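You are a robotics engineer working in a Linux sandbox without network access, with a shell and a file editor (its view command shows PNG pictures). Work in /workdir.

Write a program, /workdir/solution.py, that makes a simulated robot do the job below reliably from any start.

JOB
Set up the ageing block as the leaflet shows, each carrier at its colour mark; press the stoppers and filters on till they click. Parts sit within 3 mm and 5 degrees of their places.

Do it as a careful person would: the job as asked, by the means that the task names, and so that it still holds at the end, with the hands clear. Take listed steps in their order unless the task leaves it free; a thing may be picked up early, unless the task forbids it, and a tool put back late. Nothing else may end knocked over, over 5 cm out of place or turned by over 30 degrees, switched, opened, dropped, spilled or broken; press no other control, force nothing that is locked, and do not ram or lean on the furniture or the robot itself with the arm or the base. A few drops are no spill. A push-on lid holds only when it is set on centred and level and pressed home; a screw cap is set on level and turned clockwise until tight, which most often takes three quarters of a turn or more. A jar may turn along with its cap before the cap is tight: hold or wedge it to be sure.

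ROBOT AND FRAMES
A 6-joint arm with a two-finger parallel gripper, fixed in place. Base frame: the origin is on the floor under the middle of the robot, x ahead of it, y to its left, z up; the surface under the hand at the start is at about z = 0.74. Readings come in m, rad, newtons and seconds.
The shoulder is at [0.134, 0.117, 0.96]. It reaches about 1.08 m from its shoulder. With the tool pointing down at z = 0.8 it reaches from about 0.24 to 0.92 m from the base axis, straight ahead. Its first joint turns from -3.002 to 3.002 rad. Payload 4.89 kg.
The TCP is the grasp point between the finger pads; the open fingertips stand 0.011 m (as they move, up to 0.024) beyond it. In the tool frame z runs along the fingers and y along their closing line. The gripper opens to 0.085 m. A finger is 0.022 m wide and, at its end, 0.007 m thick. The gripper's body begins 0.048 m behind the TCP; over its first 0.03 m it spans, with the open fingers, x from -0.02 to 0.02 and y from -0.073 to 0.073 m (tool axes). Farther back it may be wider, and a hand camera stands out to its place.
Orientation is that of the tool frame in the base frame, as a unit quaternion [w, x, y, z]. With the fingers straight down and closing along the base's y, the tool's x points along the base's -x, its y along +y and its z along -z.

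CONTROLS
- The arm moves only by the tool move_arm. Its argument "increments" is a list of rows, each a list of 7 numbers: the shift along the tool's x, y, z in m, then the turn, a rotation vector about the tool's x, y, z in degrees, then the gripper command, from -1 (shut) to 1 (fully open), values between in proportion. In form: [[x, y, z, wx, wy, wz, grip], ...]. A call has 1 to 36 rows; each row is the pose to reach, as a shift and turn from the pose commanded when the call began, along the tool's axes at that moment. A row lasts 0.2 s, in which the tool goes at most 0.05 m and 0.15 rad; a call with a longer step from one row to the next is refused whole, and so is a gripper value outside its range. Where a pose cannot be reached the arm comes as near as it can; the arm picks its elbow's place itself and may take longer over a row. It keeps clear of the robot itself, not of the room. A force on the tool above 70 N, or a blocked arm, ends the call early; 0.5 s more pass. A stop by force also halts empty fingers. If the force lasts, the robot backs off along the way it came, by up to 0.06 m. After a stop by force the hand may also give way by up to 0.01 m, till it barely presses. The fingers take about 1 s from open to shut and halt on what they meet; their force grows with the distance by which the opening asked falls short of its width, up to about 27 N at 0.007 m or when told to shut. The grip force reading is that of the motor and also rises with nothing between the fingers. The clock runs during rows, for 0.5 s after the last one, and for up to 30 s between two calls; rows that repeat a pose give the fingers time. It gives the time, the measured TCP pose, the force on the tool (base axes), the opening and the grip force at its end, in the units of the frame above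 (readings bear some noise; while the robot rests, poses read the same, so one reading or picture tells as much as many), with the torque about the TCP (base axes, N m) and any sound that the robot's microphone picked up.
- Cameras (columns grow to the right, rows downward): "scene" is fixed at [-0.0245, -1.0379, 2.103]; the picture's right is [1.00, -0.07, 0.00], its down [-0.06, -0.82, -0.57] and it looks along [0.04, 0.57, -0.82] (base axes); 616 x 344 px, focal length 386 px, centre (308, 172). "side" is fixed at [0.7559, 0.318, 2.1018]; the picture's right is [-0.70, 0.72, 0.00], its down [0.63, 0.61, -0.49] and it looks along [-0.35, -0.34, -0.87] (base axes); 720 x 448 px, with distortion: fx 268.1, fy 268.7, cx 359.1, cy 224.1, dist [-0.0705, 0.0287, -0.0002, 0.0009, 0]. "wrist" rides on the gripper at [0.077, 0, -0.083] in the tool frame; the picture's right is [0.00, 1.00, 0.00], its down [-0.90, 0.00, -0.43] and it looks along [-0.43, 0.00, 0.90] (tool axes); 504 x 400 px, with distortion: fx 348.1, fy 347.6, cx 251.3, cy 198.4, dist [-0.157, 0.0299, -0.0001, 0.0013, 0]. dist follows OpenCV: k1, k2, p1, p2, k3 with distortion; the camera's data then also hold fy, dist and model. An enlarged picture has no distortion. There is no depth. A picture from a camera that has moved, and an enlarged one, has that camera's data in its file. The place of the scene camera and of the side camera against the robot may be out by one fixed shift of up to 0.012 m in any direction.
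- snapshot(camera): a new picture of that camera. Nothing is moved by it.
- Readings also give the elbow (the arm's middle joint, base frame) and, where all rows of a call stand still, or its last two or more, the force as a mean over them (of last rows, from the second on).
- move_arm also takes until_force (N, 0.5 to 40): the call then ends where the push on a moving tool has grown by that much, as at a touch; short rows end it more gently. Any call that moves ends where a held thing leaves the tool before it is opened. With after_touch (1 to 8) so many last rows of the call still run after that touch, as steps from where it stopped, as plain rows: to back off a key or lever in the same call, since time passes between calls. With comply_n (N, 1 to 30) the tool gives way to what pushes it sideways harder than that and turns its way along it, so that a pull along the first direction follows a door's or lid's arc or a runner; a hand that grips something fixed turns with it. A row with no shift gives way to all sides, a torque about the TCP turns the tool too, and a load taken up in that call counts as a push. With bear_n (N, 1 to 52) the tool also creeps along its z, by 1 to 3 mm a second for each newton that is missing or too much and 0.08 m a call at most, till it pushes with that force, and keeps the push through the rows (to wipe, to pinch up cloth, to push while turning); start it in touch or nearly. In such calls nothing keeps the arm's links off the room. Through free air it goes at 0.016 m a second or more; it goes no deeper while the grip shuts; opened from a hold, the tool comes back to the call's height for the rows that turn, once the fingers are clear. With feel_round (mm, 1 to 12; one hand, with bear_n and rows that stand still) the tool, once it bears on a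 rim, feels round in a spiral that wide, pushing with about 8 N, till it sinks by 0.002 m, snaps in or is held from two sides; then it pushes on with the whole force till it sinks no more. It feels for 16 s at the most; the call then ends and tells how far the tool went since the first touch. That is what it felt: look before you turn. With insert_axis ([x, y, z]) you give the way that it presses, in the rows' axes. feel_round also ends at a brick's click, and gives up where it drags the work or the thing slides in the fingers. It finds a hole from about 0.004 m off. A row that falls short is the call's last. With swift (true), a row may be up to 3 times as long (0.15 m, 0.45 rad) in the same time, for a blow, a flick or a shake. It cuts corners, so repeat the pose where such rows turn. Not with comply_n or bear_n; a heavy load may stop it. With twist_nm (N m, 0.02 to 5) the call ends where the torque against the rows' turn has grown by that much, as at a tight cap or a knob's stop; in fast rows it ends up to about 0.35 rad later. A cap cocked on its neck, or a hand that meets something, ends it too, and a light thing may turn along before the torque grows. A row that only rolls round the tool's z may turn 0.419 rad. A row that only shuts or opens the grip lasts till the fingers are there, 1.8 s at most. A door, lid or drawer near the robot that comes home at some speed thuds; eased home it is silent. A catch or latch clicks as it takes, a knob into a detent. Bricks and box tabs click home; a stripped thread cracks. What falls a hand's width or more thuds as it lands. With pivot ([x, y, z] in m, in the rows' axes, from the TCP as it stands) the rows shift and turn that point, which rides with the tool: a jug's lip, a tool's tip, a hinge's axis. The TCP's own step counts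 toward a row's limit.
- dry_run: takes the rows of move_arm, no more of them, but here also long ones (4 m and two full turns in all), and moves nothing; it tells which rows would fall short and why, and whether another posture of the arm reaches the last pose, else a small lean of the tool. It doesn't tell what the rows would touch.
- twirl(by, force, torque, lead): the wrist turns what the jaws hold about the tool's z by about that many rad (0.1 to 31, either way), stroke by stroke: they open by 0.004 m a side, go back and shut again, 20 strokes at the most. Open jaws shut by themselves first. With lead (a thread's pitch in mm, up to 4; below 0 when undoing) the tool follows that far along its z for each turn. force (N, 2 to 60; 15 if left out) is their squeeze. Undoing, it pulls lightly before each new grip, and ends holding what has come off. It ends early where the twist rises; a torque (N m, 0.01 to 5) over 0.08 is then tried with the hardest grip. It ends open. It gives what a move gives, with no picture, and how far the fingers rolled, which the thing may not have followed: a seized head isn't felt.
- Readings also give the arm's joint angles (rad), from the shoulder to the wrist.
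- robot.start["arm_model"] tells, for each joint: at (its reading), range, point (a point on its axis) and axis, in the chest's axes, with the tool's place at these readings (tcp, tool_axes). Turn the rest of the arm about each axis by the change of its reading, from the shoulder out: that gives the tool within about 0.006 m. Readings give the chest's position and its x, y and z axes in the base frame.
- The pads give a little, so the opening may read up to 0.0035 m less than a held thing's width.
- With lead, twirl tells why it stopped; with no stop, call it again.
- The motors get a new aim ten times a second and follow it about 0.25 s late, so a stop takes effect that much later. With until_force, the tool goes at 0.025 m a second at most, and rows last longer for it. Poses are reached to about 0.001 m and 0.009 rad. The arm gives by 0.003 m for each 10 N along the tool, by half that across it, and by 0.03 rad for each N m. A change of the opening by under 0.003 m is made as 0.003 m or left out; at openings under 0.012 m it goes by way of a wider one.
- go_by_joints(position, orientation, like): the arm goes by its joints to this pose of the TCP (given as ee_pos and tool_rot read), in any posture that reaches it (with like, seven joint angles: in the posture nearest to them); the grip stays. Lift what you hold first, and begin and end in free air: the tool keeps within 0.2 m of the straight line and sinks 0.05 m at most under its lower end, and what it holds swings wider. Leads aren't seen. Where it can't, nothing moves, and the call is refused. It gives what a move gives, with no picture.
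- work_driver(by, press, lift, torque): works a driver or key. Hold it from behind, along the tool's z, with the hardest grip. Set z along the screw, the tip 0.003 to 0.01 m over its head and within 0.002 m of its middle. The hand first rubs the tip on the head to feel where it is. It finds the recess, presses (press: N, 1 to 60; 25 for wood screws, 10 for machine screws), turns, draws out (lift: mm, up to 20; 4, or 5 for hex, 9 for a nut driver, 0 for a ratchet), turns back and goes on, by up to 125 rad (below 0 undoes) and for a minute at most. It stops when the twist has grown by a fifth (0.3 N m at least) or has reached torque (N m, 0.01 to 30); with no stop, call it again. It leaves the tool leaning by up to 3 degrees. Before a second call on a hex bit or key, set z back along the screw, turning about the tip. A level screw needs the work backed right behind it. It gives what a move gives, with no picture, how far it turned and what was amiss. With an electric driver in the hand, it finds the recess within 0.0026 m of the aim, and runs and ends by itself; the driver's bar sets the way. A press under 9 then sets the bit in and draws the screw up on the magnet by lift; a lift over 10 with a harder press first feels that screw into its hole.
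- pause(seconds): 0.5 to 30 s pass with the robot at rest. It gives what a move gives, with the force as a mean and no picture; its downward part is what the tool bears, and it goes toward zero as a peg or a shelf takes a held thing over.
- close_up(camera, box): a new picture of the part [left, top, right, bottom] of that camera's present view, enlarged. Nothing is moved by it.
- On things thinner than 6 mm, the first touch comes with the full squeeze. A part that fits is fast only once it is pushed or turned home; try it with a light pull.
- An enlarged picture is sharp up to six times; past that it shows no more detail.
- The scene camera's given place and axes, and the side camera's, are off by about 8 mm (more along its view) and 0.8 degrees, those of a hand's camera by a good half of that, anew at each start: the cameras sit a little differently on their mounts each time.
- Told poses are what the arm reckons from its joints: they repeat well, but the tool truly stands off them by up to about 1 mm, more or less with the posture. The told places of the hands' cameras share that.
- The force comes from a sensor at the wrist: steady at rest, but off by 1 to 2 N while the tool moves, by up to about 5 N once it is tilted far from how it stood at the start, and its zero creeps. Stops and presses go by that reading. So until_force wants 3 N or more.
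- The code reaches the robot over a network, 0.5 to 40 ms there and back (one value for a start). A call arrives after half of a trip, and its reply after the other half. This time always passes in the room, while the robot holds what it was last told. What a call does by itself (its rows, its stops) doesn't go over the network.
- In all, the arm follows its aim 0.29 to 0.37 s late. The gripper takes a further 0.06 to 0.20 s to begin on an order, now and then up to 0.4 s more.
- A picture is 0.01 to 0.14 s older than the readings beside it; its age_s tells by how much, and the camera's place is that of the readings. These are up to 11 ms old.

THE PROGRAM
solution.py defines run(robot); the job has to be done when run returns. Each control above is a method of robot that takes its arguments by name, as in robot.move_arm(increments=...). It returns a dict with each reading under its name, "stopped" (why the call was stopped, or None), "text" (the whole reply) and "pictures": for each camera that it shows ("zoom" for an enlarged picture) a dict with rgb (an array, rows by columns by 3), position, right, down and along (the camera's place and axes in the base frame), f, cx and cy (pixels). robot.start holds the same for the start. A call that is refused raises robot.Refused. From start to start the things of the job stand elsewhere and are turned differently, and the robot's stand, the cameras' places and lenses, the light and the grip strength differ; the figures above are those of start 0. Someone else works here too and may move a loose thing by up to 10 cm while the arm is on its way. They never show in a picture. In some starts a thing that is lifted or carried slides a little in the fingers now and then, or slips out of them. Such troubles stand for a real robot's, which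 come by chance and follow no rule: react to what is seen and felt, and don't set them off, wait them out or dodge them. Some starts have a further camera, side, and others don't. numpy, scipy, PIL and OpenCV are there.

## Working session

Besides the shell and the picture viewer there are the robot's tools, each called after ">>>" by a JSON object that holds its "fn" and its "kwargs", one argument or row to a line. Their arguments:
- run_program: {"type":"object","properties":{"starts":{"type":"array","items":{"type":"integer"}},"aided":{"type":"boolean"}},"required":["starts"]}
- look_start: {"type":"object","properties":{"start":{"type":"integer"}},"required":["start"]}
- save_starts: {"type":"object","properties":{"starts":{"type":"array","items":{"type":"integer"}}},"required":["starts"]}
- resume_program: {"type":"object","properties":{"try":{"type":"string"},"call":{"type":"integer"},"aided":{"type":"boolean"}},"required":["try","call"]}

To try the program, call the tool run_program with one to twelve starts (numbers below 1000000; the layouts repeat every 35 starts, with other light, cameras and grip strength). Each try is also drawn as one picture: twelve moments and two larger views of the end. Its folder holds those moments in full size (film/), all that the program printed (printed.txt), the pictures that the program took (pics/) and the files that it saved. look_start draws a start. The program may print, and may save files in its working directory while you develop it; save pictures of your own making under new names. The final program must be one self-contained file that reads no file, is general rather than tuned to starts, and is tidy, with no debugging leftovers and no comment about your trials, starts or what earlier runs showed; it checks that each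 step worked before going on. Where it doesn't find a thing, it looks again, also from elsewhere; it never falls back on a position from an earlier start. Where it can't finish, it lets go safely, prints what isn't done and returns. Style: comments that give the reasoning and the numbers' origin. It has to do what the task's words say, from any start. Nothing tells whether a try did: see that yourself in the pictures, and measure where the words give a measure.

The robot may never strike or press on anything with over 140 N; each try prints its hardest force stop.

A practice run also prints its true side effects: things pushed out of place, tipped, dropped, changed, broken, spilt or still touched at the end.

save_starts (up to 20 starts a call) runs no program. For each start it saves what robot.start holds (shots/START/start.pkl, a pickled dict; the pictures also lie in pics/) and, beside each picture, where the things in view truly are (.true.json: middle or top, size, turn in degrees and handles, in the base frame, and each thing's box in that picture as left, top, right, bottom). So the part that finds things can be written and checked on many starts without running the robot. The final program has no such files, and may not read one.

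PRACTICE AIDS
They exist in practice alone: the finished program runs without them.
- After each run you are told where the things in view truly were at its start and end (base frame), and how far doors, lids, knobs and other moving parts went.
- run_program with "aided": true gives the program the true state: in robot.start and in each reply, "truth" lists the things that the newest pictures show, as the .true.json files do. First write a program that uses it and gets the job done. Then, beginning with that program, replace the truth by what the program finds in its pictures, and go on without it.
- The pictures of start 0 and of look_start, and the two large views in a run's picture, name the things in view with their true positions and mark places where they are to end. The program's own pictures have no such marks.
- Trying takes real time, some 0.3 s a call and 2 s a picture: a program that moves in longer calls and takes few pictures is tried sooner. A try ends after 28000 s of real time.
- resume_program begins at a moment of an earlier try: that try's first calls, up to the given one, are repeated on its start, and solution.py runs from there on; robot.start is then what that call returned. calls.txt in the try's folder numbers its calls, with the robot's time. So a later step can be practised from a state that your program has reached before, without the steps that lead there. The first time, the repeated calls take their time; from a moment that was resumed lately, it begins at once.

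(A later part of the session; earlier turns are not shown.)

```bash
cd /workdir && cat src/k_hands.py
```

```text
# ---------------------------------------------------------------- taking and setting down

# A push (N) that tells a touch from the 1 to 2 N by which the reading is off in motion.
TOUCH = 4.0
# Rows this long (m) take the tool along at 7.5 mm/s; a stop takes 0.35 s, and so comes some 9 N late.
CREEP = 0.0015
# A stopper is gripped only this much (m) under its width, with some 10 N: a hard grip would squash
# its bore, which is just 1.2 mm wider than the stem.
GENTLE = 0.0057
# How far a held part may be off its expected pose: shifts across, along the closing line and upward
# (m), roll, pitch and spin (rad), then its apparent size and its squash (shares; blur changes them by
# 1 or 2 %). On its rest it keeps its height and slant; aloft it may sink between the pads and swing.
RESTING = (0.0015, 0.002, 0.0002, 0.02, 0.003, 0.3, 0.02, 0.03)
ALOFT = (0.001, 0.001, 0.003, 0.01, 0.05, 0.1, 0.02, 0.0)
# Against the size that it showed on its rest, a thick part's size tells a slide along the line of sight.
SLID = (0.004, 0.001, 0.004, 0.01, 0.05, 0.1, 0.004, 0.01)


def holding(arm):
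    """Whether the fingers still press on something as wide as the part; the pads give by up to 0.0035 m."""
    return (arm.held is not None and arm.reading["grasp_force"] > 0.6 and arm.opening > 0.0003
            and -0.005 - 0.005 * arm.held.kind.soft < arm.opening - arm.grip.width < 0.003)


def fit_held(arm, picture, leeway, start=(0.0,) * 6):
    """Fits the held part to the picture, beginning this far (shifts and turns) off its expected pose.

    Returns the share of edges found, its pose in the tool frame, and its apparent size and squash."""
    kind, tool, hold = arm.held.kind, arm.pose, arm.hold
    closing, start = np.array([0, 1.0, 0]), np.array([*start, *arm.looks])
    shifts = frame(UP @ tool.axes, closing)
    turns = np.column_stack([np.cross(closing, hold.axis), closing, hold.axis])
    handle = hold.inverse()((tip_depth(arm.opening) - 0.008) * UP)[2] * UP
    squash = min(arm.opening / arm.grip.width, 1) if kind.soft else 1

    def moved(x):
        pivot = Pose(hold(handle), hold.axes).nudged(np.concatenate([shifts @ x[:3], turns @ x[3:6]]))
        return Pose(pivot(-handle), pivot.axes)

    def outline(x, _):
        x = start + x
        pose = moved(x)
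        points, tangents, seen = kind.outline(pose, tool.inverse()(picture.camera.at))
        # It is scaled about its lower end, which has to be right for the end to find its hole.
        end = pose(-kind.half * UP)
        points = end + (points - end) * (1 + x[6]) * (1, squash + x[7], 1)
        return tool(points), tangents @ tool.axes.T, seen

    x, _, shares = fit_outline(outline, (*leeway[:7], leeway[7] * kind.soft), [picture],
                               (0.0025, 0.0015, 0.001, 0.0005, 0.0005))
    return shares[0], moved(start + x), (start + x)[6:]


def held_picture(arm):
    return arm.world.strike_out(arm.close_up(extent(arm.held.kind, arm.pose * arm.hold), 0.01))


def grasp(arm, part, grip, tool):
    """Takes the open hand down to this pose and shuts it on the part."""
    world, kind = arm.world, part.kind
    arm.set_fingers(grip.opened)
    above = tool.shifted(0.05 * UP)
    arm.travel(above)
    # It may have been moved while the arm was on its way.
    picture = arm.close_up(extent(kind, part.pose), 0.008)
    in_view = picture.shows(extent(kind, part.pose)).mean() > 0.3
    pose, shares = fit_part(world, part, part.pose, [world.strike_out(picture)], (0.002, 0.001),
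                            (0.001, 0.001, 0.0003, 0, 0, 0.01))
    note("hover", part, shares, apart(kind, pose, part.pose), in_view, picture=picture)
    if in_view and not part.placed and (shares[0] < 0.3 or apart(kind, pose, part.pose) > 0.004):
        raise Trouble(f"the {part} is no longer where it was")
    arm.line(tool, until_force=TOUCH)
    if 0.002 < norm(arm.pose.at - tool.at) < 0.008:
        # So far down there are only leads and plugs, off which a fingertip slides.
        note("nudge", arm.pose.at - tool.at)
        arm.line(tool.shifted(-0.001 * UP), step=CREEP / 3, until_force=2 * TOUCH)
    snags = np.vstack([world.snags, arm.pose(fingertips(arm.asked))])
    if norm(arm.pose.at - tool.at) > 0.0025:
        note("blocked", arm.pose.at - tool.at, arm.reading["stopped"])
        world.snags = snags
        arm.line(above)
        raise Trouble(f"the fingers met something on the way to the {part}")
    arm.set_fingers(grip.width - GENTLE if kind.soft else 0)
    arm.held, arm.grip, arm.hold, arm.looks = part, grip, arm.pose.inverse() * part.pose, (0.0, 0.0)
    note("grip", part, arm.opening, grip.width, grip.seating_cost, arm.reading["grasp_force"], arm.force)
    if not holding(arm):
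        world.snags = snags
        release(arm)
        raise Trouble(f"the fingers didn't get hold of the {part}")


def take(arm, part, plan, rise):
    """Grips a part as planned and lifts it by rise."""
    grasp(arm, part, plan.grip, plan.pick)
    # The pads have centred it, and may have rolled it.
    picture = held_picture(arm)
    share, hold, looks = fit_held(arm, picture, RESTING)
    note("taken", part, share, (hold.at - arm.hold.at) * 1000, np.degrees(rotvec(hold.axes @ arm.hold.axes.T)), looks, picture=picture, curves=[part.kind.outline(arm.pose * hold, picture.camera.at)], keep=arm)
    if share > 0.35 and apart(part.kind, hold, arm.hold) < 0.005:
        arm.hold, arm.looks = hold, looks
    part.past.append(part.pose)
    part.pose = None
    if arm.line(arm.pose.shifted(rise * UP), until_force=15) or not holding(arm):
        raise Trouble(f"the {part} didn't come up ({arm.reading['stopped']})")


def release(arm):
    """Opens the fingers a little and draws them up and off the part."""
    arm.held.pose = arm.pose * arm.hold
    arm.held = None
    arm.set_fingers(max(arm.grip.width, arm.opening) + 2 * arm.grip.gape)
    arm.line(arm.pose.shifted(0.05 * UP), step=0.01)


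def sight_held(arm):
    """Measures how the part sits between the pads; it may have slid or swung. Returns by how much."""
    kind, picture, before = arm.held.kind, held_picture(arm), arm.hold
    thick, thin = kind.radius > 0.015, kind in (THERMOMETER, CARRIER)

    def best_fit(leeway, across, closing, up, pitch):
        fits = [fit_held(arm, picture, leeway, start)[:2] for start in grid(across, closing, up, [0], pitch, [0])]
        return max(fits, key=lambda fit: fit[0] - 5 * apart(kind, before, fit[1]))

    # Both fingers together shift by up to 0.002 m along their closing line as the part comes free.
    share, hold = best_fit(ALOFT, [0], [-0.0015, 0, 0.0015], span(-0.009, 0.003, 0.003) if thin else [0], [0])
    other_share, other = best_fit(SLID if thick else ALOFT, [-0.003, 0, 0.003], [hold.at[1] - before.at[1]],
                                  span(-0.009, 0.003, 0.003), span(-0.45, 0.45, 0.15))
    first = share  # dbg
    # One rim is easily taken for the next, so a fit far off has to be clearly better.
    if other_share > share + 0.12 or (thick and other_share > share and apart(kind, hold, other) > 0.002):
        share, hold = other_share, other
    note("held", arm.held, share, (hold.at - arm.hold.at) * 1000, np.degrees(rotvec(hold.axes @ arm.hold.axes.T)), "first", first, "other", other_share, picture=picture, curves=[arm.held.kind.outline(arm.pose * hold, picture.camera.at)], keep=arm)
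    if share < 0.35:
        raise Trouble(f"the {arm.held} can't be made out in the fingers")
    arm.hold = hold
    return apart(kind, before, hold)


def placing(arm, goal, rise, keyed=False):
    """The best pose of the tool that brings the held part to goal: (cost, pose)."""
    options = Options(arm.world, arm.held, goal, rise, only=Grip(arm.hold, arm.grip.width, arm.grip.gape))
    options.weigh(0)
    costs = options.cost[0] + 0.5 * np.abs(options.q[0] - arm.joints) @ EFFORT + keying(SPINS, keyed)
    return costs.min(), options.tool(0, costs.argmin())


def lower(arm, goal, beyond, force=TOUCH):
    """Goes down to goal and up to beyond past it, creeping near it, till the part is borne."""
    above = goal.shifted(0.005 * UP)
    if arm.pose.at[2] > above.at[2] and arm.line(above, step=0.004, until_force=force):
        return
    arm.line(goal.shifted(-beyond * UP), step=CREEP, until_force=force)


def set_down(arm, tool):
    """Sets the held part down, the tool being at this pose when it rests."""
    arm.travel(tool.shifted(0.05 * UP))
    lower(arm, tool, 0.012)
    note("set down", arm.held, (arm.pose.at - tool.at) * 1000, arm.reading["stopped"])
    release(arm)


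def put_aside(arm):
    """Gets rid of the held part at a free place, in any way that it can rest there."""
    world, part = arm.world, arm.held
    cost, tool = min([placing(arm, halt, 0.05) for halt in halts(world, part, 180)] + [(np.inf, None)],
                     key=lambda pair: pair[0])
    if not np.isfinite(cost):
        # No pose suits, so it is lowered as it hangs, till it touches.
        spots, spheres = free_spots(world, part), arm.load()
        if not spots:
            raise Trouble(f"there is no free place for the {part}")
        low = (arm.pose(spheres[:, :3])[:, 2] - spheres[:, 3]).min()
        middle = (arm.pose * arm.hold).at
        tool = arm.pose.shifted(spots[0] - (middle[0], middle[1], min(low, arm.lowest(arm.joints[None])[0])))
    set_down(arm, tool)


# ---------------------------------------------------------------- seating

def sight_target(arm, socket):
    """Where the held part's middle is as it enters, and at the end; None if the place isn't seen.

    Part and place are seen in one view, so the arm's and the camera's errors drop out."""
    kind, block = arm.held.kind, arm.world.fixtures[BLOCK]
    seat, carrier = socket.seat(block, kind), socket.parts.get(CARRIER)
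    if carrier:
        picture = arm.close_up(extent(STEM, carrier.pose)[:-1], 0.02)
    else:
        stretch = np.clip([socket.x - 0.06, socket.x + 0.06], -0.115, 0.115)
        picture = arm.close_up(block(grid(stretch, (-0.03, 0.03), (0,))), 0.008)
    for low, high, radius in () if kind.glass else kind.solids:
        rims = np.vstack([circle((0, 0, z), radius + 0.0005, 16)[0] for z in (low, high)])
        picture.cover((arm.pose * arm.hold)(rims))

    def fit_stem(start):
        x, _, shares = fit_outline(lambda x, _: STEM.outline(carrier.pose.shifted(start + x), picture.camera.at),
                                   (0.002, 0.002, 0), [picture], (0.002, 0.001, 0.0005))
        return shares[0] - 20 * norm(start + x), start + x

    if carrier:
        # The stem has some play in the tube and in the stopper.
        share, shift = best_of([fit_stem(start) for start in grid((-0.003, 0, 0.003), (-0.003, 0, 0.003), (0,))])
        mouth = carrier.pose(CARRIER.half * UP) + shift
        curves = [STEM.outline(carrier.pose.shifted(shift), picture.camera.at)]  # dbg
    else:
        pose, (share,) = fit_fixture(BLOCK, block, [picture], (0.002, 0.001, 0.0005), height=0.0003)
        shift = socket.seat(pose, kind).at - seat.at
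        # A tube may lean a little in its bore.
        lean = socket.parts[TUBE].pose.axis * (TUBE.seat + TUBE.half) if TUBE in socket.parts else 0
        mouth = seat.at + shift + lean
        curves = [BLOCK.outline(pose)]  # dbg
    note("target", share, shift * 1000, (mouth - seat.at)[:2] * 1000, picture=picture, curves=curves)
    if share < 0.35 or norm(shift) > 0.005:
        return None
    return np.array([*mouth[:2], seat.at[2] + kind.sink]), seat.at + shift * (1, 1, 0)


def enter(arm, axes, mouth, feel):
    """Brings the held part's middle to mouth and on into the opening; tells whether it went in."""
    kind = arm.held.kind
    over = Pose(mouth + 0.005 * UP - axes @ arm.hold.at, axes)
    inside = over.shifted(-(0.005 + min(0.01, kind.sink / 2)) * UP)
    if not arm.line(over, step=0.005, until_force=TOUCH):
        arm.settle(over)
    # After a stop the hand may have backed off, so a slower touch follows.
    if not (arm.line(inside, step=CREEP, until_force=TOUCH + 2)
            and arm.line(inside, step=CREEP / 3, until_force=TOUCH)):
        # In a gentle grip a part that has missed tips or slides unfelt.
        return not kind.soft or sight_held(arm) < 0.0045
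    note("rim", ((arm.pose * arm.hold).at - mouth) * 1000, arm.force)
    if feel:
        arm.rows([arm.pose], rest=3, bear_n=8, feel_round=4, insert_axis=[float(v) for v in -UP @ arm.pose.axes])
        note("felt", ((arm.pose * arm.hold).at - mouth) * 1000, arm.reading["text"][-200:])
    else:
        # A picture leaves open how far along the line of sight the part's end is; the touch tells.
        sight_held(arm)
        part = arm.pose * arm.hold
        sight = part(-kind.half * UP) - arm.pose(LENS)
        depth = np.clip(mouth[2] - part.at[2], -0.008, 0.008)
        arm.hold = arm.pose.inverse() * part.shifted(sight * depth / sight[2])
    return arm.clicked or (arm.pose * arm.hold).at[2] < mouth[2] - 0.004


def push_home(arm, end):
    """Slides the held part down till its middle is at end; tells whether it is home."""
    kind = arm.held.kind
    home = Pose(end - arm.pose.axes @ arm.hold.at, arm.pose.axes)
    if kind.soft:
        # Only a hard grip can press it, which is safe once its plug (0.014 m long) is at the tube.
        for force in (TOUCH, 2 * TOUCH):
            lower(arm, home.shifted(0.003 * UP), 0, force)
            if arm.pose.at[2] < home.at[2] + 0.016:
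                break
        else:
            return False
        arm.set_fingers(0)
    for force in (15, 22, 30, 38) if kind.clicks else (TOUCH + 2, 10, 15):
        if not arm.clicked:
            # The arm gives by 0.3 mm a newton.
            lower(arm, home, 0.008 + 0.0003 * force, force)
        left = arm.pose.at[2] - home.at[2]
        note("push", force, left * 1000, arm.force, arm.opening, arm.clicked)
        if arm.clicked if kind.clicks else left < 0.003:
            return True
    # It may have slid down between the pads unseen. So deep in, it can be let go and looked at.
    return not kind.clicks and left < 0.02


def seat_held(arm, socket):
    """Brings the held part into its socket and lets go of it there."""
    world, part, kind = arm.world, arm.held, arm.held.kind
    misses, searched = 0, False
    for _ in range(8):
        seat = socket.seat(world.fixtures[BLOCK], kind)
        cost, tool = placing(arm, seat, kind.sink + HOVER, kind is CARRIER)
        if not np.isfinite(cost):
            raise Trouble(f"the {part} can't be seated as it is held")
        arm.travel(tool.shifted((kind.sink + HOVER) * UP))
        if sight_held(arm) > 0.006:
            continue
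        target = sight_target(arm, socket)
        if target is None and searched:
            raise Trouble(f"the place for the {part} can't be made out")
        if target is None:
            searched = True
            refit_block(arm, find_block(arm))
            continue
        cost, tool = placing(arm, seat, kind.sink + HOVER, kind is CARRIER)
        if not np.isfinite(cost) or angle(tool.axes[:, 1], arm.pose.axes[:, 1]) > 25:
            continue
        mouth, end = target
        arm.clicked = False
        entered = enter(arm, tool.axes, mouth, feel=misses > 0 and not kind.soft)
        # Where it was felt in, the touch knows the place better than the camera.
        if entered and push_home(arm, end + ((arm.pose * arm.hold).at - mouth) * (1, 1, 0)):
            return release(arm)
        if not holding(arm):
            raise Trouble(f"the {part} slipped out of the fingers")
        if entered and kind.clicks and not arm.asked:
            # Squeezed onto the stem, it would pull the carrier out with it.
            release(arm)
            break
        misses += 1
        rise = seat.at[2] + kind.sink + HOVER - (arm.pose * arm.hold).at[2]
        if arm.line(arm.pose.shifted(rise * UP), until_force=15) or misses > 2:
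            break
    raise Trouble(f"the {part} doesn't go home")


def refit_block(arm, block):
    """Measures the block anew from above, near this pose."""
    pictures = []
    for side in (-1, 1):
        overlook(arm, bearing(block.at) + side * 0.15, min(norm(block.at[:2] - SHOULDER[:2]) - 0.15, 0.66), 1.22, 7)
        pictures.append(arm.close_up(block(BLOCK.points), 0.02))
    block, shares = fit_fixture(BLOCK, block, pictures)
    note("block", block.at, shares)
    if shares.max() > 0.5:
        arm.world.move_block(block)


def sits(arm, part, socket):
    """Checks from close by that a part sits at its place, within the job's 3 mm and 5 degrees."""
    world, kind = arm.world, part.kind
    tried = []
    for attempt in range(3):
        if attempt == 2:
            # The block is not fixed, and may have been pushed along.
            refit_block(arm, world.fixtures[BLOCK])
        seat = socket.seat(world.fixtures[BLOCK], kind)
        pictures, sights = close_views(arm, part, seat, tried)
        tried += sights
        pose, shares = fit_part(world, part, Pose(seat.at, frame(UP, part.pose.axes[:, 1])), pictures)
        note("sits", part, shares, (pose.at - seat.at) * 1000, angle(pose.axis, UP), picture=pictures[0], curves=[kind.outline(pose, pictures[0].camera.at)])
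        off = pose.at - seat.at
        # Sideways the hole leaves it 2 mm of play at most, so there the camera's own 1.5 mm are allowed for.
        if shares.mean() > 0.45 and abs(off[2]) < 0.003 and norm(off[:2]) < 0.0045 and angle(pose.axis, UP) < 4.5:
            part.pose = pose
            if CARRIER in socket.parts:
                # What sits on the stem has centred it.
                carrier = socket.parts[CARRIER]
                carrier.pose = Pose((*pose.at[:2], carrier.pose.at[2]), frame(UP, carrier.pose.axes[:, 1]))
            return True
    return False


def twist(arm, socket):
    """By how much (rad) a carrier is turned from its place, by an enlarged view of its specimens."""
    world, carrier = arm.world, socket.parts[CARRIER]
    seat = socket.seat(world.fixtures[BLOCK], CARRIER)
    # Seen from low down, one strip shifts against the other by some 0.2 mm a degree. At 25 degrees from
    # face on their edges stand apart best; past 37 a strip's narrow face adds edges that mislead.
    views = [(tool, sight, abs(90 - angle(unit(sight * (1, 1, 0)), seat.axes[:, 0])))
             for tool, sight in arm.viewpoints(seat(-0.01 * UP), (0.2, 0.24, 0.28, 0.33), (48, 55, 62))]
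    tried = []
    for _ in range(3 if views else 0):
        tool, sight, _ = min(views, key=lambda view: 0.3 * arm.effort(view[0]) + 4 * norm(view[0](LENS) - seat.at)
                             + 3 * view[1][2] ** 2 + ((view[2] - 25) / 20) ** 2 + 5 * (view[2] > 37)
                             + sum(max(2 - angle(view[1], other) / 15, 0) for other in tried))
        tried.append(sight)
        arm.travel(tool)
        picture = arm.close_up(seat(np.outer((-0.03, 0.008), UP)), 0.012)

        def fit(across, spin):
            start = np.concatenate([across * unit(np.cross(sight, UP)), spin * UP])
            x, _, shares = fit_outline(lambda x, _: WAIST.outline(seat.nudged(start + x), picture.camera.at),
                                       (0.0015, 0.0015, 0.001, 0, 0, 0.2), [picture],
                                       (0.002, 0.001, 0.0005, 0.0003), noise=0.0001)
            return shares[0], start + x

        share, x = best_of([fit(*start) for start in grid((-0.0015, 0, 0.0015), np.radians(np.arange(-90, 90, 6)))])
        note("twist", np.degrees(x[5]), share, x[:3] * 1000, angle(sight, -UP), abs(90 - angle(unit(sight * (1, 1, 0)), seat.axes[:, 0])), picture=picture, curves=[WAIST.outline(seat.nudged(x), picture.camera.at)], truth=seat)
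        if share > 0.55:
            carrier.pose = Pose(carrier.pose.at, seat.nudged(x).axes)
            return (x[5] + np.pi / 2) % np.pi - np.pi / 2
    raise Trouble("the carrier's specimens can't be made out")


def true_up(arm, socket):
    """Turns a carrier where it stands, by its stem or its filter, till it is well within the job's 5 degrees."""
    for _ in range(4):
        off = twist(arm, socket)
        if abs(off) < np.radians(3.5 if FILTER in socket.parts else 2.5):
            return True
        carrier = socket.parts[CARRIER]
        part = socket.parts.get(FILTER, carrier)
        options = Options(arm.world, part, part.pose, 0.05, (carrier,))
        plan = plan_move(options, options, True)
        if not plan.grip:
            break
        grasp(arm, part, plan.grip, plan.pick)
        back = Pose(part.pose.at, turn(-off * UP)) * Pose(-part.pose.at, np.eye(3))
        arm.line(back * arm.pose)
        carrier.pose = back * carrier.pose
        release(arm)
    return False
```

```bash
cd /workdir && cat src/l_job.py src/i_grips.py
```

```text
# ---------------------------------------------------------------- the job

def candidates(world, kind, socket):
    """The loose parts that may go into this socket; a carrier has to have the hue of its mark."""
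    parts = [part for part in world.loose() if part.kind is kind]
    # Hues are unit vectors: 0.7 allows 45 degrees, and the marks' hues lie at least 70 apart.
    return [part for part in parts if kind is not CARRIER or part.hue @ socket.hue > 0.7]


def in_the_way(world, kind, seat):
    """The loose parts that lie where a part has to pass on its way to the seat."""
    way = seat(np.outer(span(-kind.half, kind.half + kind.sink, 0.005), UP))
    way = way[way[:, 2] > BLOCK.top - 0.005]
    return [part for part in world.loose() if part.gaps(way).min() < kind.radius]


def lift_for(world, part):
    """How far a part has to be lifted to be free: further if it is in a hole of the block."""
    local = world.fixtures[BLOCK].inverse()(part.pose.at)
    in_hole = np.hypot(local[0] - BLOCK.holes[:, 0], local[1]).min() < 0.012
    return max(0.05, in_hole * (part.kind.seat + part.kind.sink + HOVER - local[2]))


def plan_aside(world, part, away_from=None):
    """The cheapest way to take a part to a free place; to lie as it has lain before would gain nothing."""
    start, best = Options(world, part, part.pose, 0.05), Plan(np.inf)
    for halt in halts(world, part, 180, away_from):
        if all(norm(halt.at - pose.at) > 0.05 or angle(halt.axis, pose.axis) > 30 for pose in (part.pose, *part.past)):
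            plan = plan_move(start, Options(world, part, halt, 0.05), False, best.cost)
            best = plan if plan.grip else best
    return best


def neighbours_in_the_way(world, part, seat):
    """The fewest loose parts near this one without which it could be seated."""
    near = [other for other in world.loose() if other is not part and norm(other.pose.at - part.pose.at) < 0.25]
    if not (near and plan_seating(world, part, seat, near).grip):
        return []
    for other in sorted(near, key=lambda other: -norm(other.pose.at - part.pose.at)):
        rest = [one for one in near if one is not other]
        if rest and plan_seating(world, part, seat, rest).grip:
            near = rest
    return near


def plan_step(world, part, seat):
    """Which part to move and how, to get this part toward its seat (with seat None: out of the way).

    One that can't be seated from where it is goes to a roomier place, or its neighbours do. Failing
    that, the fingers open less; and since the clutter's outline is generous, at last the hand may
    brush it. It comes in by feel."""
    for brush, gape in ((0.0, GAPE), (0.0, GAPE / 2), (0.008, GAPE / 2), (0.016, GAPE / 2)):
        world.brush, world.gape = brush, gape
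        plan = plan_seating(world, part, seat) if seat else Plan(np.inf)
        moved, plan = part, plan if plan.grip else plan_aside(world, part)
        for other in neighbours_in_the_way(world, part, seat) if seat and not plan.grip else ():
            if not plan.grip:
                moved, plan = other, plan_aside(world, other, part.pose.at)
        if plan.grip:
            break
    world.brush, world.gape = 0.0, GAPE
    if not plan.grip:
        raise Trouble(f"there is no way to get hold of the {part}")
    return moved, plan


def advance(arm, kind, socket):
    """One move toward filling a socket with a part of this kind; tells whether one now sits there."""
    world = arm.world
    seat = socket.seat(world.fixtures[BLOCK], kind)
    parts = candidates(world, kind, socket)
    if not parts:
        raise Trouble(f"no {kind.name} for it is to be seen")
    # What lies over the socket goes first; then the easiest part, which makes room for the others.
    first = in_the_way(world, kind, seat) or parts
    part = min(first, key=lambda part: plan_seating(world, part, seat).cost) if len(first) > 1 else first[0]
    if not inspect(arm, part):
        look_round(arm)
        return False
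    part, plan = plan_step(world, part, seat if part in parts else None)
    note("plan", part, plan.cost, plan.seating, plan.grip.seating_cost, angle(plan.pick.axis, -UP), angle(plan.drop.axis, -UP))
    take(arm, part, plan, lift_for(world, part))
    if not plan.seating:
        set_down(arm, plan.drop)
        if not inspect(arm, part):
            look_round(arm)
        return False
    seat_held(arm, socket)
    # What has clicked stays in any case: pulling at it would draw out what it sits on.
    if kind.clicks or sits(arm, part, socket):
        part.placed, socket.parts[kind] = True, part
    if kind.clicks and not sits(arm, part, socket):
        print(f"the {part} in {socket.name} has clicked, but isn't seen to sit squarely")
    return part.placed


def hand_up(arm):
    arm.line(Pose(*forward(arm.raised(arm.pose, CRUISE))[:2]), until_force=15)


def recover(arm):
    """After a step went wrong: sets down what is still held and brings the hand up."""
    for _ in range(2):
        try:
            if holding(arm):
                put_aside(arm)
        except MISHAPS:
            hand_up(arm)
    if holding(arm):
        # With no way to a free place, it is lowered where it is till it touches.
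        lower(arm, arm.pose.shifted((BENCH - arm.pose.at[2]) * UP), 0)
        release(arm)
    arm.held = None
    hand_up(arm)


def fill(arm, kind, socket):
    """Tries till a part of this kind sits in the socket; tells whether it does."""
    troubles = 0
    for _ in range(12):
        try:
            if kind in socket.parts or advance(arm, kind, socket):
                # Whatever goes onto a carrier may have turned it.
                if CARRIER in socket.parts and not true_up(arm, socket):
                    print(f"the carrier in {socket.name} may not face the front squarely")
                return True
        except MISHAPS as trouble:
            print(f"{kind.name} for {socket.name}: {trouble}")
            try:
                recover(arm)
                if troubles >= 4:
                    break
                # A lost part may lie anywhere; and at a second mishap the map itself may be at fault.
                if troubles or any(part.pose is None for part in arm.world.parts):
                    look_round(arm, troubles)
            except MISHAPS as trouble:
                print(f"while starting afresh: {trouble}")
            troubles += 1
    return kind in socket.parts


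def take_stock(arm, bores):
    """Finds the block, calibrates the camera on it, finds the parts and reads the marks."""
    world = arm.world
    world.move_block(find_block(arm))
    # Till the camera is calibrated, a first survey only serves to keep the arm off tall things.
    world.cloud = stereo_cloud(survey(arm, bearing(world.fixtures[BLOCK].at)))
    map_clutter(world)
    block, pictures = calibrate(arm, world.fixtures[BLOCK])
    world.move_block(block)
    pictures += look_round(arm)
    for bore in bores:
        # The marks are on the front of the block's base, in line with the bores.
        mark = grid(bore.x + span(-0.008, 0.008, 0.004), (-0.046, -0.043, -0.040), (-0.045,))
        bore.hue = hue(world, pictures, world.fixtures[BLOCK](mark))
        note("hues", np.array([part.hue @ bore.hue for part in world.loose() if part.kind is CARRIER]))


def work_through(arm, steps):
    """Takes the steps in their order; one that fails holds up only those that build on it."""
    held_up = []
    for kind, socket in steps:
        if socket not in held_up and not fill(arm, kind, socket):
            held_up.append(socket)


def run(robot):
    arm = Arm(robot, World())
    home = arm.pose
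    names = "bore 1", "bore 2", "bore 3", "the small hole"
    *bores, hole = [Socket(name, x) for name, x in zip(names, BLOCK.holes[:, 0])]
    # The leaflet's order.
    steps = [(THERMOMETER, hole)] + [(kind, bore) for kind in (TUBE, CARRIER, STOPPER, FILTER) for bore in bores]
    arm.world.parts = [Part(kind) for kind, _ in steps]
    # What is left after one round gets a second, since the bench is clearer by then.
    for _ in range(2):
        try:
            if bores[0].hue is None:
                take_stock(arm, bores)
            work_through(arm, steps)
            recover(arm)
            arm.travel(home)
        except MISHAPS as trouble:
            print(f"interrupted: {trouble}")
        steps = [(kind, socket) for kind, socket in steps if kind not in socket.parts]
        if not steps:
            print("All is set up.")
            return
    print("Not done: " + ", ".join(f"{kind.name} in {socket.name}" for kind, socket in steps))


# ---------------------------------------------------------------- how to take a part

class Grip:
    """One way to hold a part: its pose in the tool frame (hold), the width between the pads,
    how far each stands off when open (gape), and how far the tool leans from the part's axis
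    (None if it is held by its end faces)."""

    def __init__(self, hold, width, gape, cost=0.0, lean=None):
        self.hold, self.width, self.gape, self.cost = hold, width, gape, cost
        self.opened = width + 2 * gape
        # Leaning the camera's way, a part hides its own lower end and the place it is to go.
        self.seating_cost = np.inf if lean is None else cost + (lean / 40) ** 2 + max(lean - 15, 0) / 10


def side_grips(kind, handle, gape):
    """Grips across the part, the tool leaning to its axis by any angle."""
    low, high, radius = next(solid for solid in kind.solids if solid[0] < handle < solid[1])
    tip, line = tip_depth(2 * radius), span(low, high, 0.0005) - handle
    short = high - low < 0.02
    for lean, x, back in grid(span(-150, 150, 7.5), (-0.008, -0.004, 0.0, 0.004, 0.008) if short else (0.0,),
                              (0.001, 0.0035, 0.006, 0.009, 0.013)):
        axis = np.array([np.sin(np.radians(lean)), 0, -np.cos(np.radians(lean))])
        anchor = np.array([x, 0, tip - back])
        # The pads touch along a line; the longer it is, the less the part can swing.
        touch = anchor + line[:, None] * axis
        depth = tip - touch[(np.abs(touch[:, 0]) < 0.010) & (touch[:, 2] < tip) & (touch[:, 2] > tip - 0.035), 2]
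        length = 0.0005 * len(depth)
        if length > 0.006:
            cost = 4 * max(1 - length / (0.010 if short else 0.020), 0) + 100 * abs(x) + 10 * (kind.handles[0] - handle)
            # With the line at the pads' very ends, a thick part would be squeezed out and a thin one missed.
            cost += max(1 - depth.mean() / 0.005 if radius > 0.01 else 3 - depth.mean() / 0.001, 0)
            yield Grip(Pose(anchor - handle * axis, frame(axis, np.array([0, 1.0, 0]))), 2 * radius, gape, cost, lean)


def face_grips(kind, gape):
    """Grips on the end faces of a short part, or of the dial beside its stem."""
    low, high = kind.solids[-1, :2] if kind is THERMOMETER else (-kind.half, kind.half)
    for sign, x, back in grid((-1, 1), (-0.005, 0, 0.005), [-0.004] if kind is THERMOMETER else [0.004, 0.008]):
        axis = np.array([0, sign, 0.0])
        at = np.array([x, 0, tip_depth(high - low) - back]) - (low + high) / 2 * axis
        yield Grip(Pose(at, frame(axis, np.array([1.0, 0, 0]))), high - low, gape, 1.5 + 200 * abs(x))


@functools.cache
def grips(kind, gape):
    """The grips in which only the pads meet the part."""
    ways = [grip for handle in kind.handles for grip in side_grips(kind, handle, gape)]
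    if kind not in (TUBE, CARRIER):
        ways += face_grips(kind, gape)
    alone, fitting = World(), []
    for grip in ways:
        alone.parts = [Part(kind, grip.hold)]
        spheres = hand_spheres(grip.width)
        gap = alone.gaps(spheres[:, :3]) - spheres[:, 3]
        if gap[:FINGER_SPHERES].min() > -0.0005 and gap[FINGER_SPHERES:].min() > 0.006:
            fitting.append(grip)
    return fitting


SPINS = np.radians(np.arange(0, 360, 7.5))
# How high a held part waits over its hole; from there the camera sees the hole past it.
HOVER = 0.025


def crowding(fingers, rest):
    """The cost of little room. Fingers are placed to about 1 mm; the rest is roughly modelled."""
    return np.where((fingers < 0.0012) | (rest < 0.005), np.inf,
                    3 * np.maximum(1 - fingers / 0.007, 0) ** 2 + 4 * np.maximum(1 - rest / 0.025, 0) ** 2)


class Options:
    """The tool's poses for a part at one pose, by grip and by spin about the part's axis.

    The hand must also fit when raised by rise. Costs start as lower bounds from the arm's reach
    and the bench alone; weigh() adds the other things for the grips that matter."""

    def __init__(self, world, part, pose, rise, skip=(), only=None):
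        if part.kind is not CARRIER and abs(pose.axis[2]) < 0.99:
            # A round part may be taken as turned so that at spin 0 the fingers close level.
            pose = Pose(pose.at, frame(pose.axis, np.cross(UP, pose.axis)))
        self.world, self.skip, self.grips = world, (part, *skip), [only] if only else grips(part.kind, world.gape)
        backs = [grip.hold.inverse() for grip in self.grips]
        spun = pose.axes @ turn(np.outer(SPINS, UP))
        self.at = pose.at + np.einsum("sij,gj->gsi", spun, [back.at for back in backs])
        self.axes = spun @ np.array([back.axes for back in backs])[:, None]
        tilt = angle(self.axes[..., 2], -UP)
        self.q, fits = inverse(self.at, self.axes)
        self.above, fits_above = inverse(self.at + rise * UP, self.axes)
        slack = np.min([np.minimum(q - JOINT_LOW, JOINT_HIGH - q) for q in (self.q, self.above)], (0, -1))
        self.ease = np.where(fits & fits_above & (tilt < 66), np.maximum(1 - slack / 0.2, 0)
                             + (tilt / 45) ** 2 + 0.1 * np.abs(self.q[..., 5]), np.inf)
        self.cost, self.weighed = self.ease.copy(), np.zeros(len(backs), bool)
        for g, grip in enumerate(self.grips):
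            spheres = hand_spheres(grip.width)
            height = self.at[g, :, 2:] + self.axes[g, :, 2] @ spheres[:, :3].T - spheres[:, 3] - BENCH
            self.cost[g] += crowding(height[:, :FINGER_SPHERES].min(1), height[:, FINGER_SPHERES:].min(1))

    def weigh(self, g):
        spins = np.flatnonzero(np.isfinite(self.cost[g]))
        if len(spins) and not self.weighed[g]:
            q, above, grip = self.q[g, spins], self.above[g, spins], self.grips[g]
            way = np.vstack([q + share * (above - q) for share in (0, 0.4, 1)])
            fingers, rest = (room.reshape(3, -1) for room in self.world.room(way, grip.opened, self.skip))
            # What is still near the raised fingers is tall, and the lightest touch would topple it.
            toppling = 4 * np.maximum(1 - fingers[-1] / 0.012, 0) ** 2
            fingers = np.minimum(fingers.min(0), self.world.room(q, grip.width, self.skip)[0])
            tips = self.at[g, spins, None] + fingertips(grip.opened) @ self.axes[g, spins].transpose(0, 2, 1)
            off = tips[:, :, None] - self.world.snags
            snagged = ((norm(off[..., :2]) < 0.012) & (off[..., 2] < 0.002)).sum((1, 2))
            self.cost[g, spins] = self.ease[g, spins] + crowding(fingers, rest.min(0)) + toppling + 2 * snagged
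        self.weighed[g] = True

    def tool(self, g, spin):
        return Pose(self.at[g, spin], self.axes[g, spin])


class Plan:
    """Where the tool takes a part (pick), where it lets go (drop), and whether that is at the part's seat."""

    def __init__(self, cost, grip=None, pick=None, drop=None, seating=False):
        self.cost, self.grip, self.pick, self.drop, self.seating = cost, grip, pick, drop, seating


def keying(spins, keyed):
    """The cost of a part's ending turned by spins. A keyed one had best not, and may only by half a turn."""
    return np.where(np.abs(np.sin(spins)) > 0.01, np.inf, 1 - np.cos(spins)) if keyed else 0


def plan_move(start, goal, seating, limit=np.inf, keyed=False):
    """The cheapest pair of options with one grip."""
    own = np.array([grip.seating_cost if seating else grip.cost for grip in start.grips])
    bound, best = own + start.cost.min(1) + goal.cost.min(1), Plan(limit)
    barred = keying(SPINS[:, None] - SPINS, keyed)
    for g in np.argsort(bound):
        if bound[g] >= best.cost:
            break
        start.weigh(g)
        if own[g] + start.cost[g].min() + goal.cost[g].min() < best.cost:
            goal.weigh(g)
            total = own[g] + start.cost[g][:, None] + goal.cost[g] + barred
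            i, j = np.unravel_index(total.argmin(), total.shape)
            if total[i, j] < best.cost:
                best = Plan(total[i, j], start.grips[g], start.tool(g, i), goal.tool(g, j), seating)
    return best


def free_spots(world, part, away_from=None):
    """The roomiest level places among the fixtures, where there is sure to be bench."""
    corners = np.vstack([pose(grid(*fixture.boxes[1].T[:2], (0,))) for fixture, pose in world.fixtures.items()])[:, :2]
    hull = cv2.convexHull(corners.astype(np.float32))
    places = grid(*[span(low, high, 0.015) for low, high in zip(corners.min(0), corners.max(0))])
    spots = np.array([(x, y, BENCH) for x, y in places if cv2.pointPolygonTest(hull, (x, y), True) > 0.025])
    spots[:, 2] = world.floor(spots)
    ring = min(part.kind.half + 0.005, 0.04) * level(np.radians(np.arange(0, 360, 30)))
    spots = spots[(world.floor(spots[:, None] + ring) == spots[:, 2:]).all(1)]
    over = spots + 0.03 * UP
    room = np.minimum(world.gaps(over, (part,), boards=False), world.clutter_gaps(over))
    merit = room - 0.3 * np.maximum(np.abs(norm(spots[:, :2] - SHOULDER[:2]) - 0.62) - 0.1, 0)
    if away_from is not None:
        merit -= np.maximum(0.3 - norm(spots - away_from), 0)
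    chosen = []
    for k in np.argsort(-merit):
        if len(chosen) < 3 and all(norm(spots[k] - spot) > 0.06 for spot in chosen):
            chosen.append(spots[k])
    return chosen


def halts(world, part, most_tilt=100, away_from=None):
    """Free poses in which a part may be set down; a lying one with its top end about toward the robot."""
    spheres = part.kind.spheres()
    for spot in free_spots(world, part, away_from):
        for tilt, height in part.kind.rests:
            for off in () if tilt > most_tilt else (140, -140, 105, -105) if tilt % 180 else (0,):
                pose = Pose(spot + height * UP, tilted(tilt, bearing(spot) + np.radians(off)))
                centres = pose(spheres[:, :3])
                room = np.minimum(world.gaps(centres, (part,), boards=False), world.clutter_gaps(centres))
                if (room - spheres[:, 3]).min() > 0.012 and world.floor(centres).max() <= spot[2]:
                    yield pose


def plan_seating(world, part, seat, skip=()):
    """Straight to the seat if that goes well enough; else to a free spot, to be taken anew."""
    start = Options(world, part, part.pose, 0.05, skip)
    # Some reach is kept in hand, since the part may sink 0.01 m between the pads.
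    end = Options(world, part, seat, part.kind.sink + HOVER + 0.01)
    keyed = part.kind is CARRIER
    best = plan_move(start, end, True, keyed=keyed)
    # A halt on the way is worth about as much as a grip that leans by 60 degrees.
    detour = 3.5
    for halt in halts(world, part) if best.cost > detour + 2 else ():
        between = Options(world, part, halt, 0.05)
        first = plan_move(start, between, False, 2 * (best.cost - detour))
        if first.grip:
            then = plan_move(between, end, True, best.cost - detour - first.cost / 2, keyed)
            if then.grip:
                first.cost = detour + first.cost / 2 + then.cost
                best = first
    return best
```

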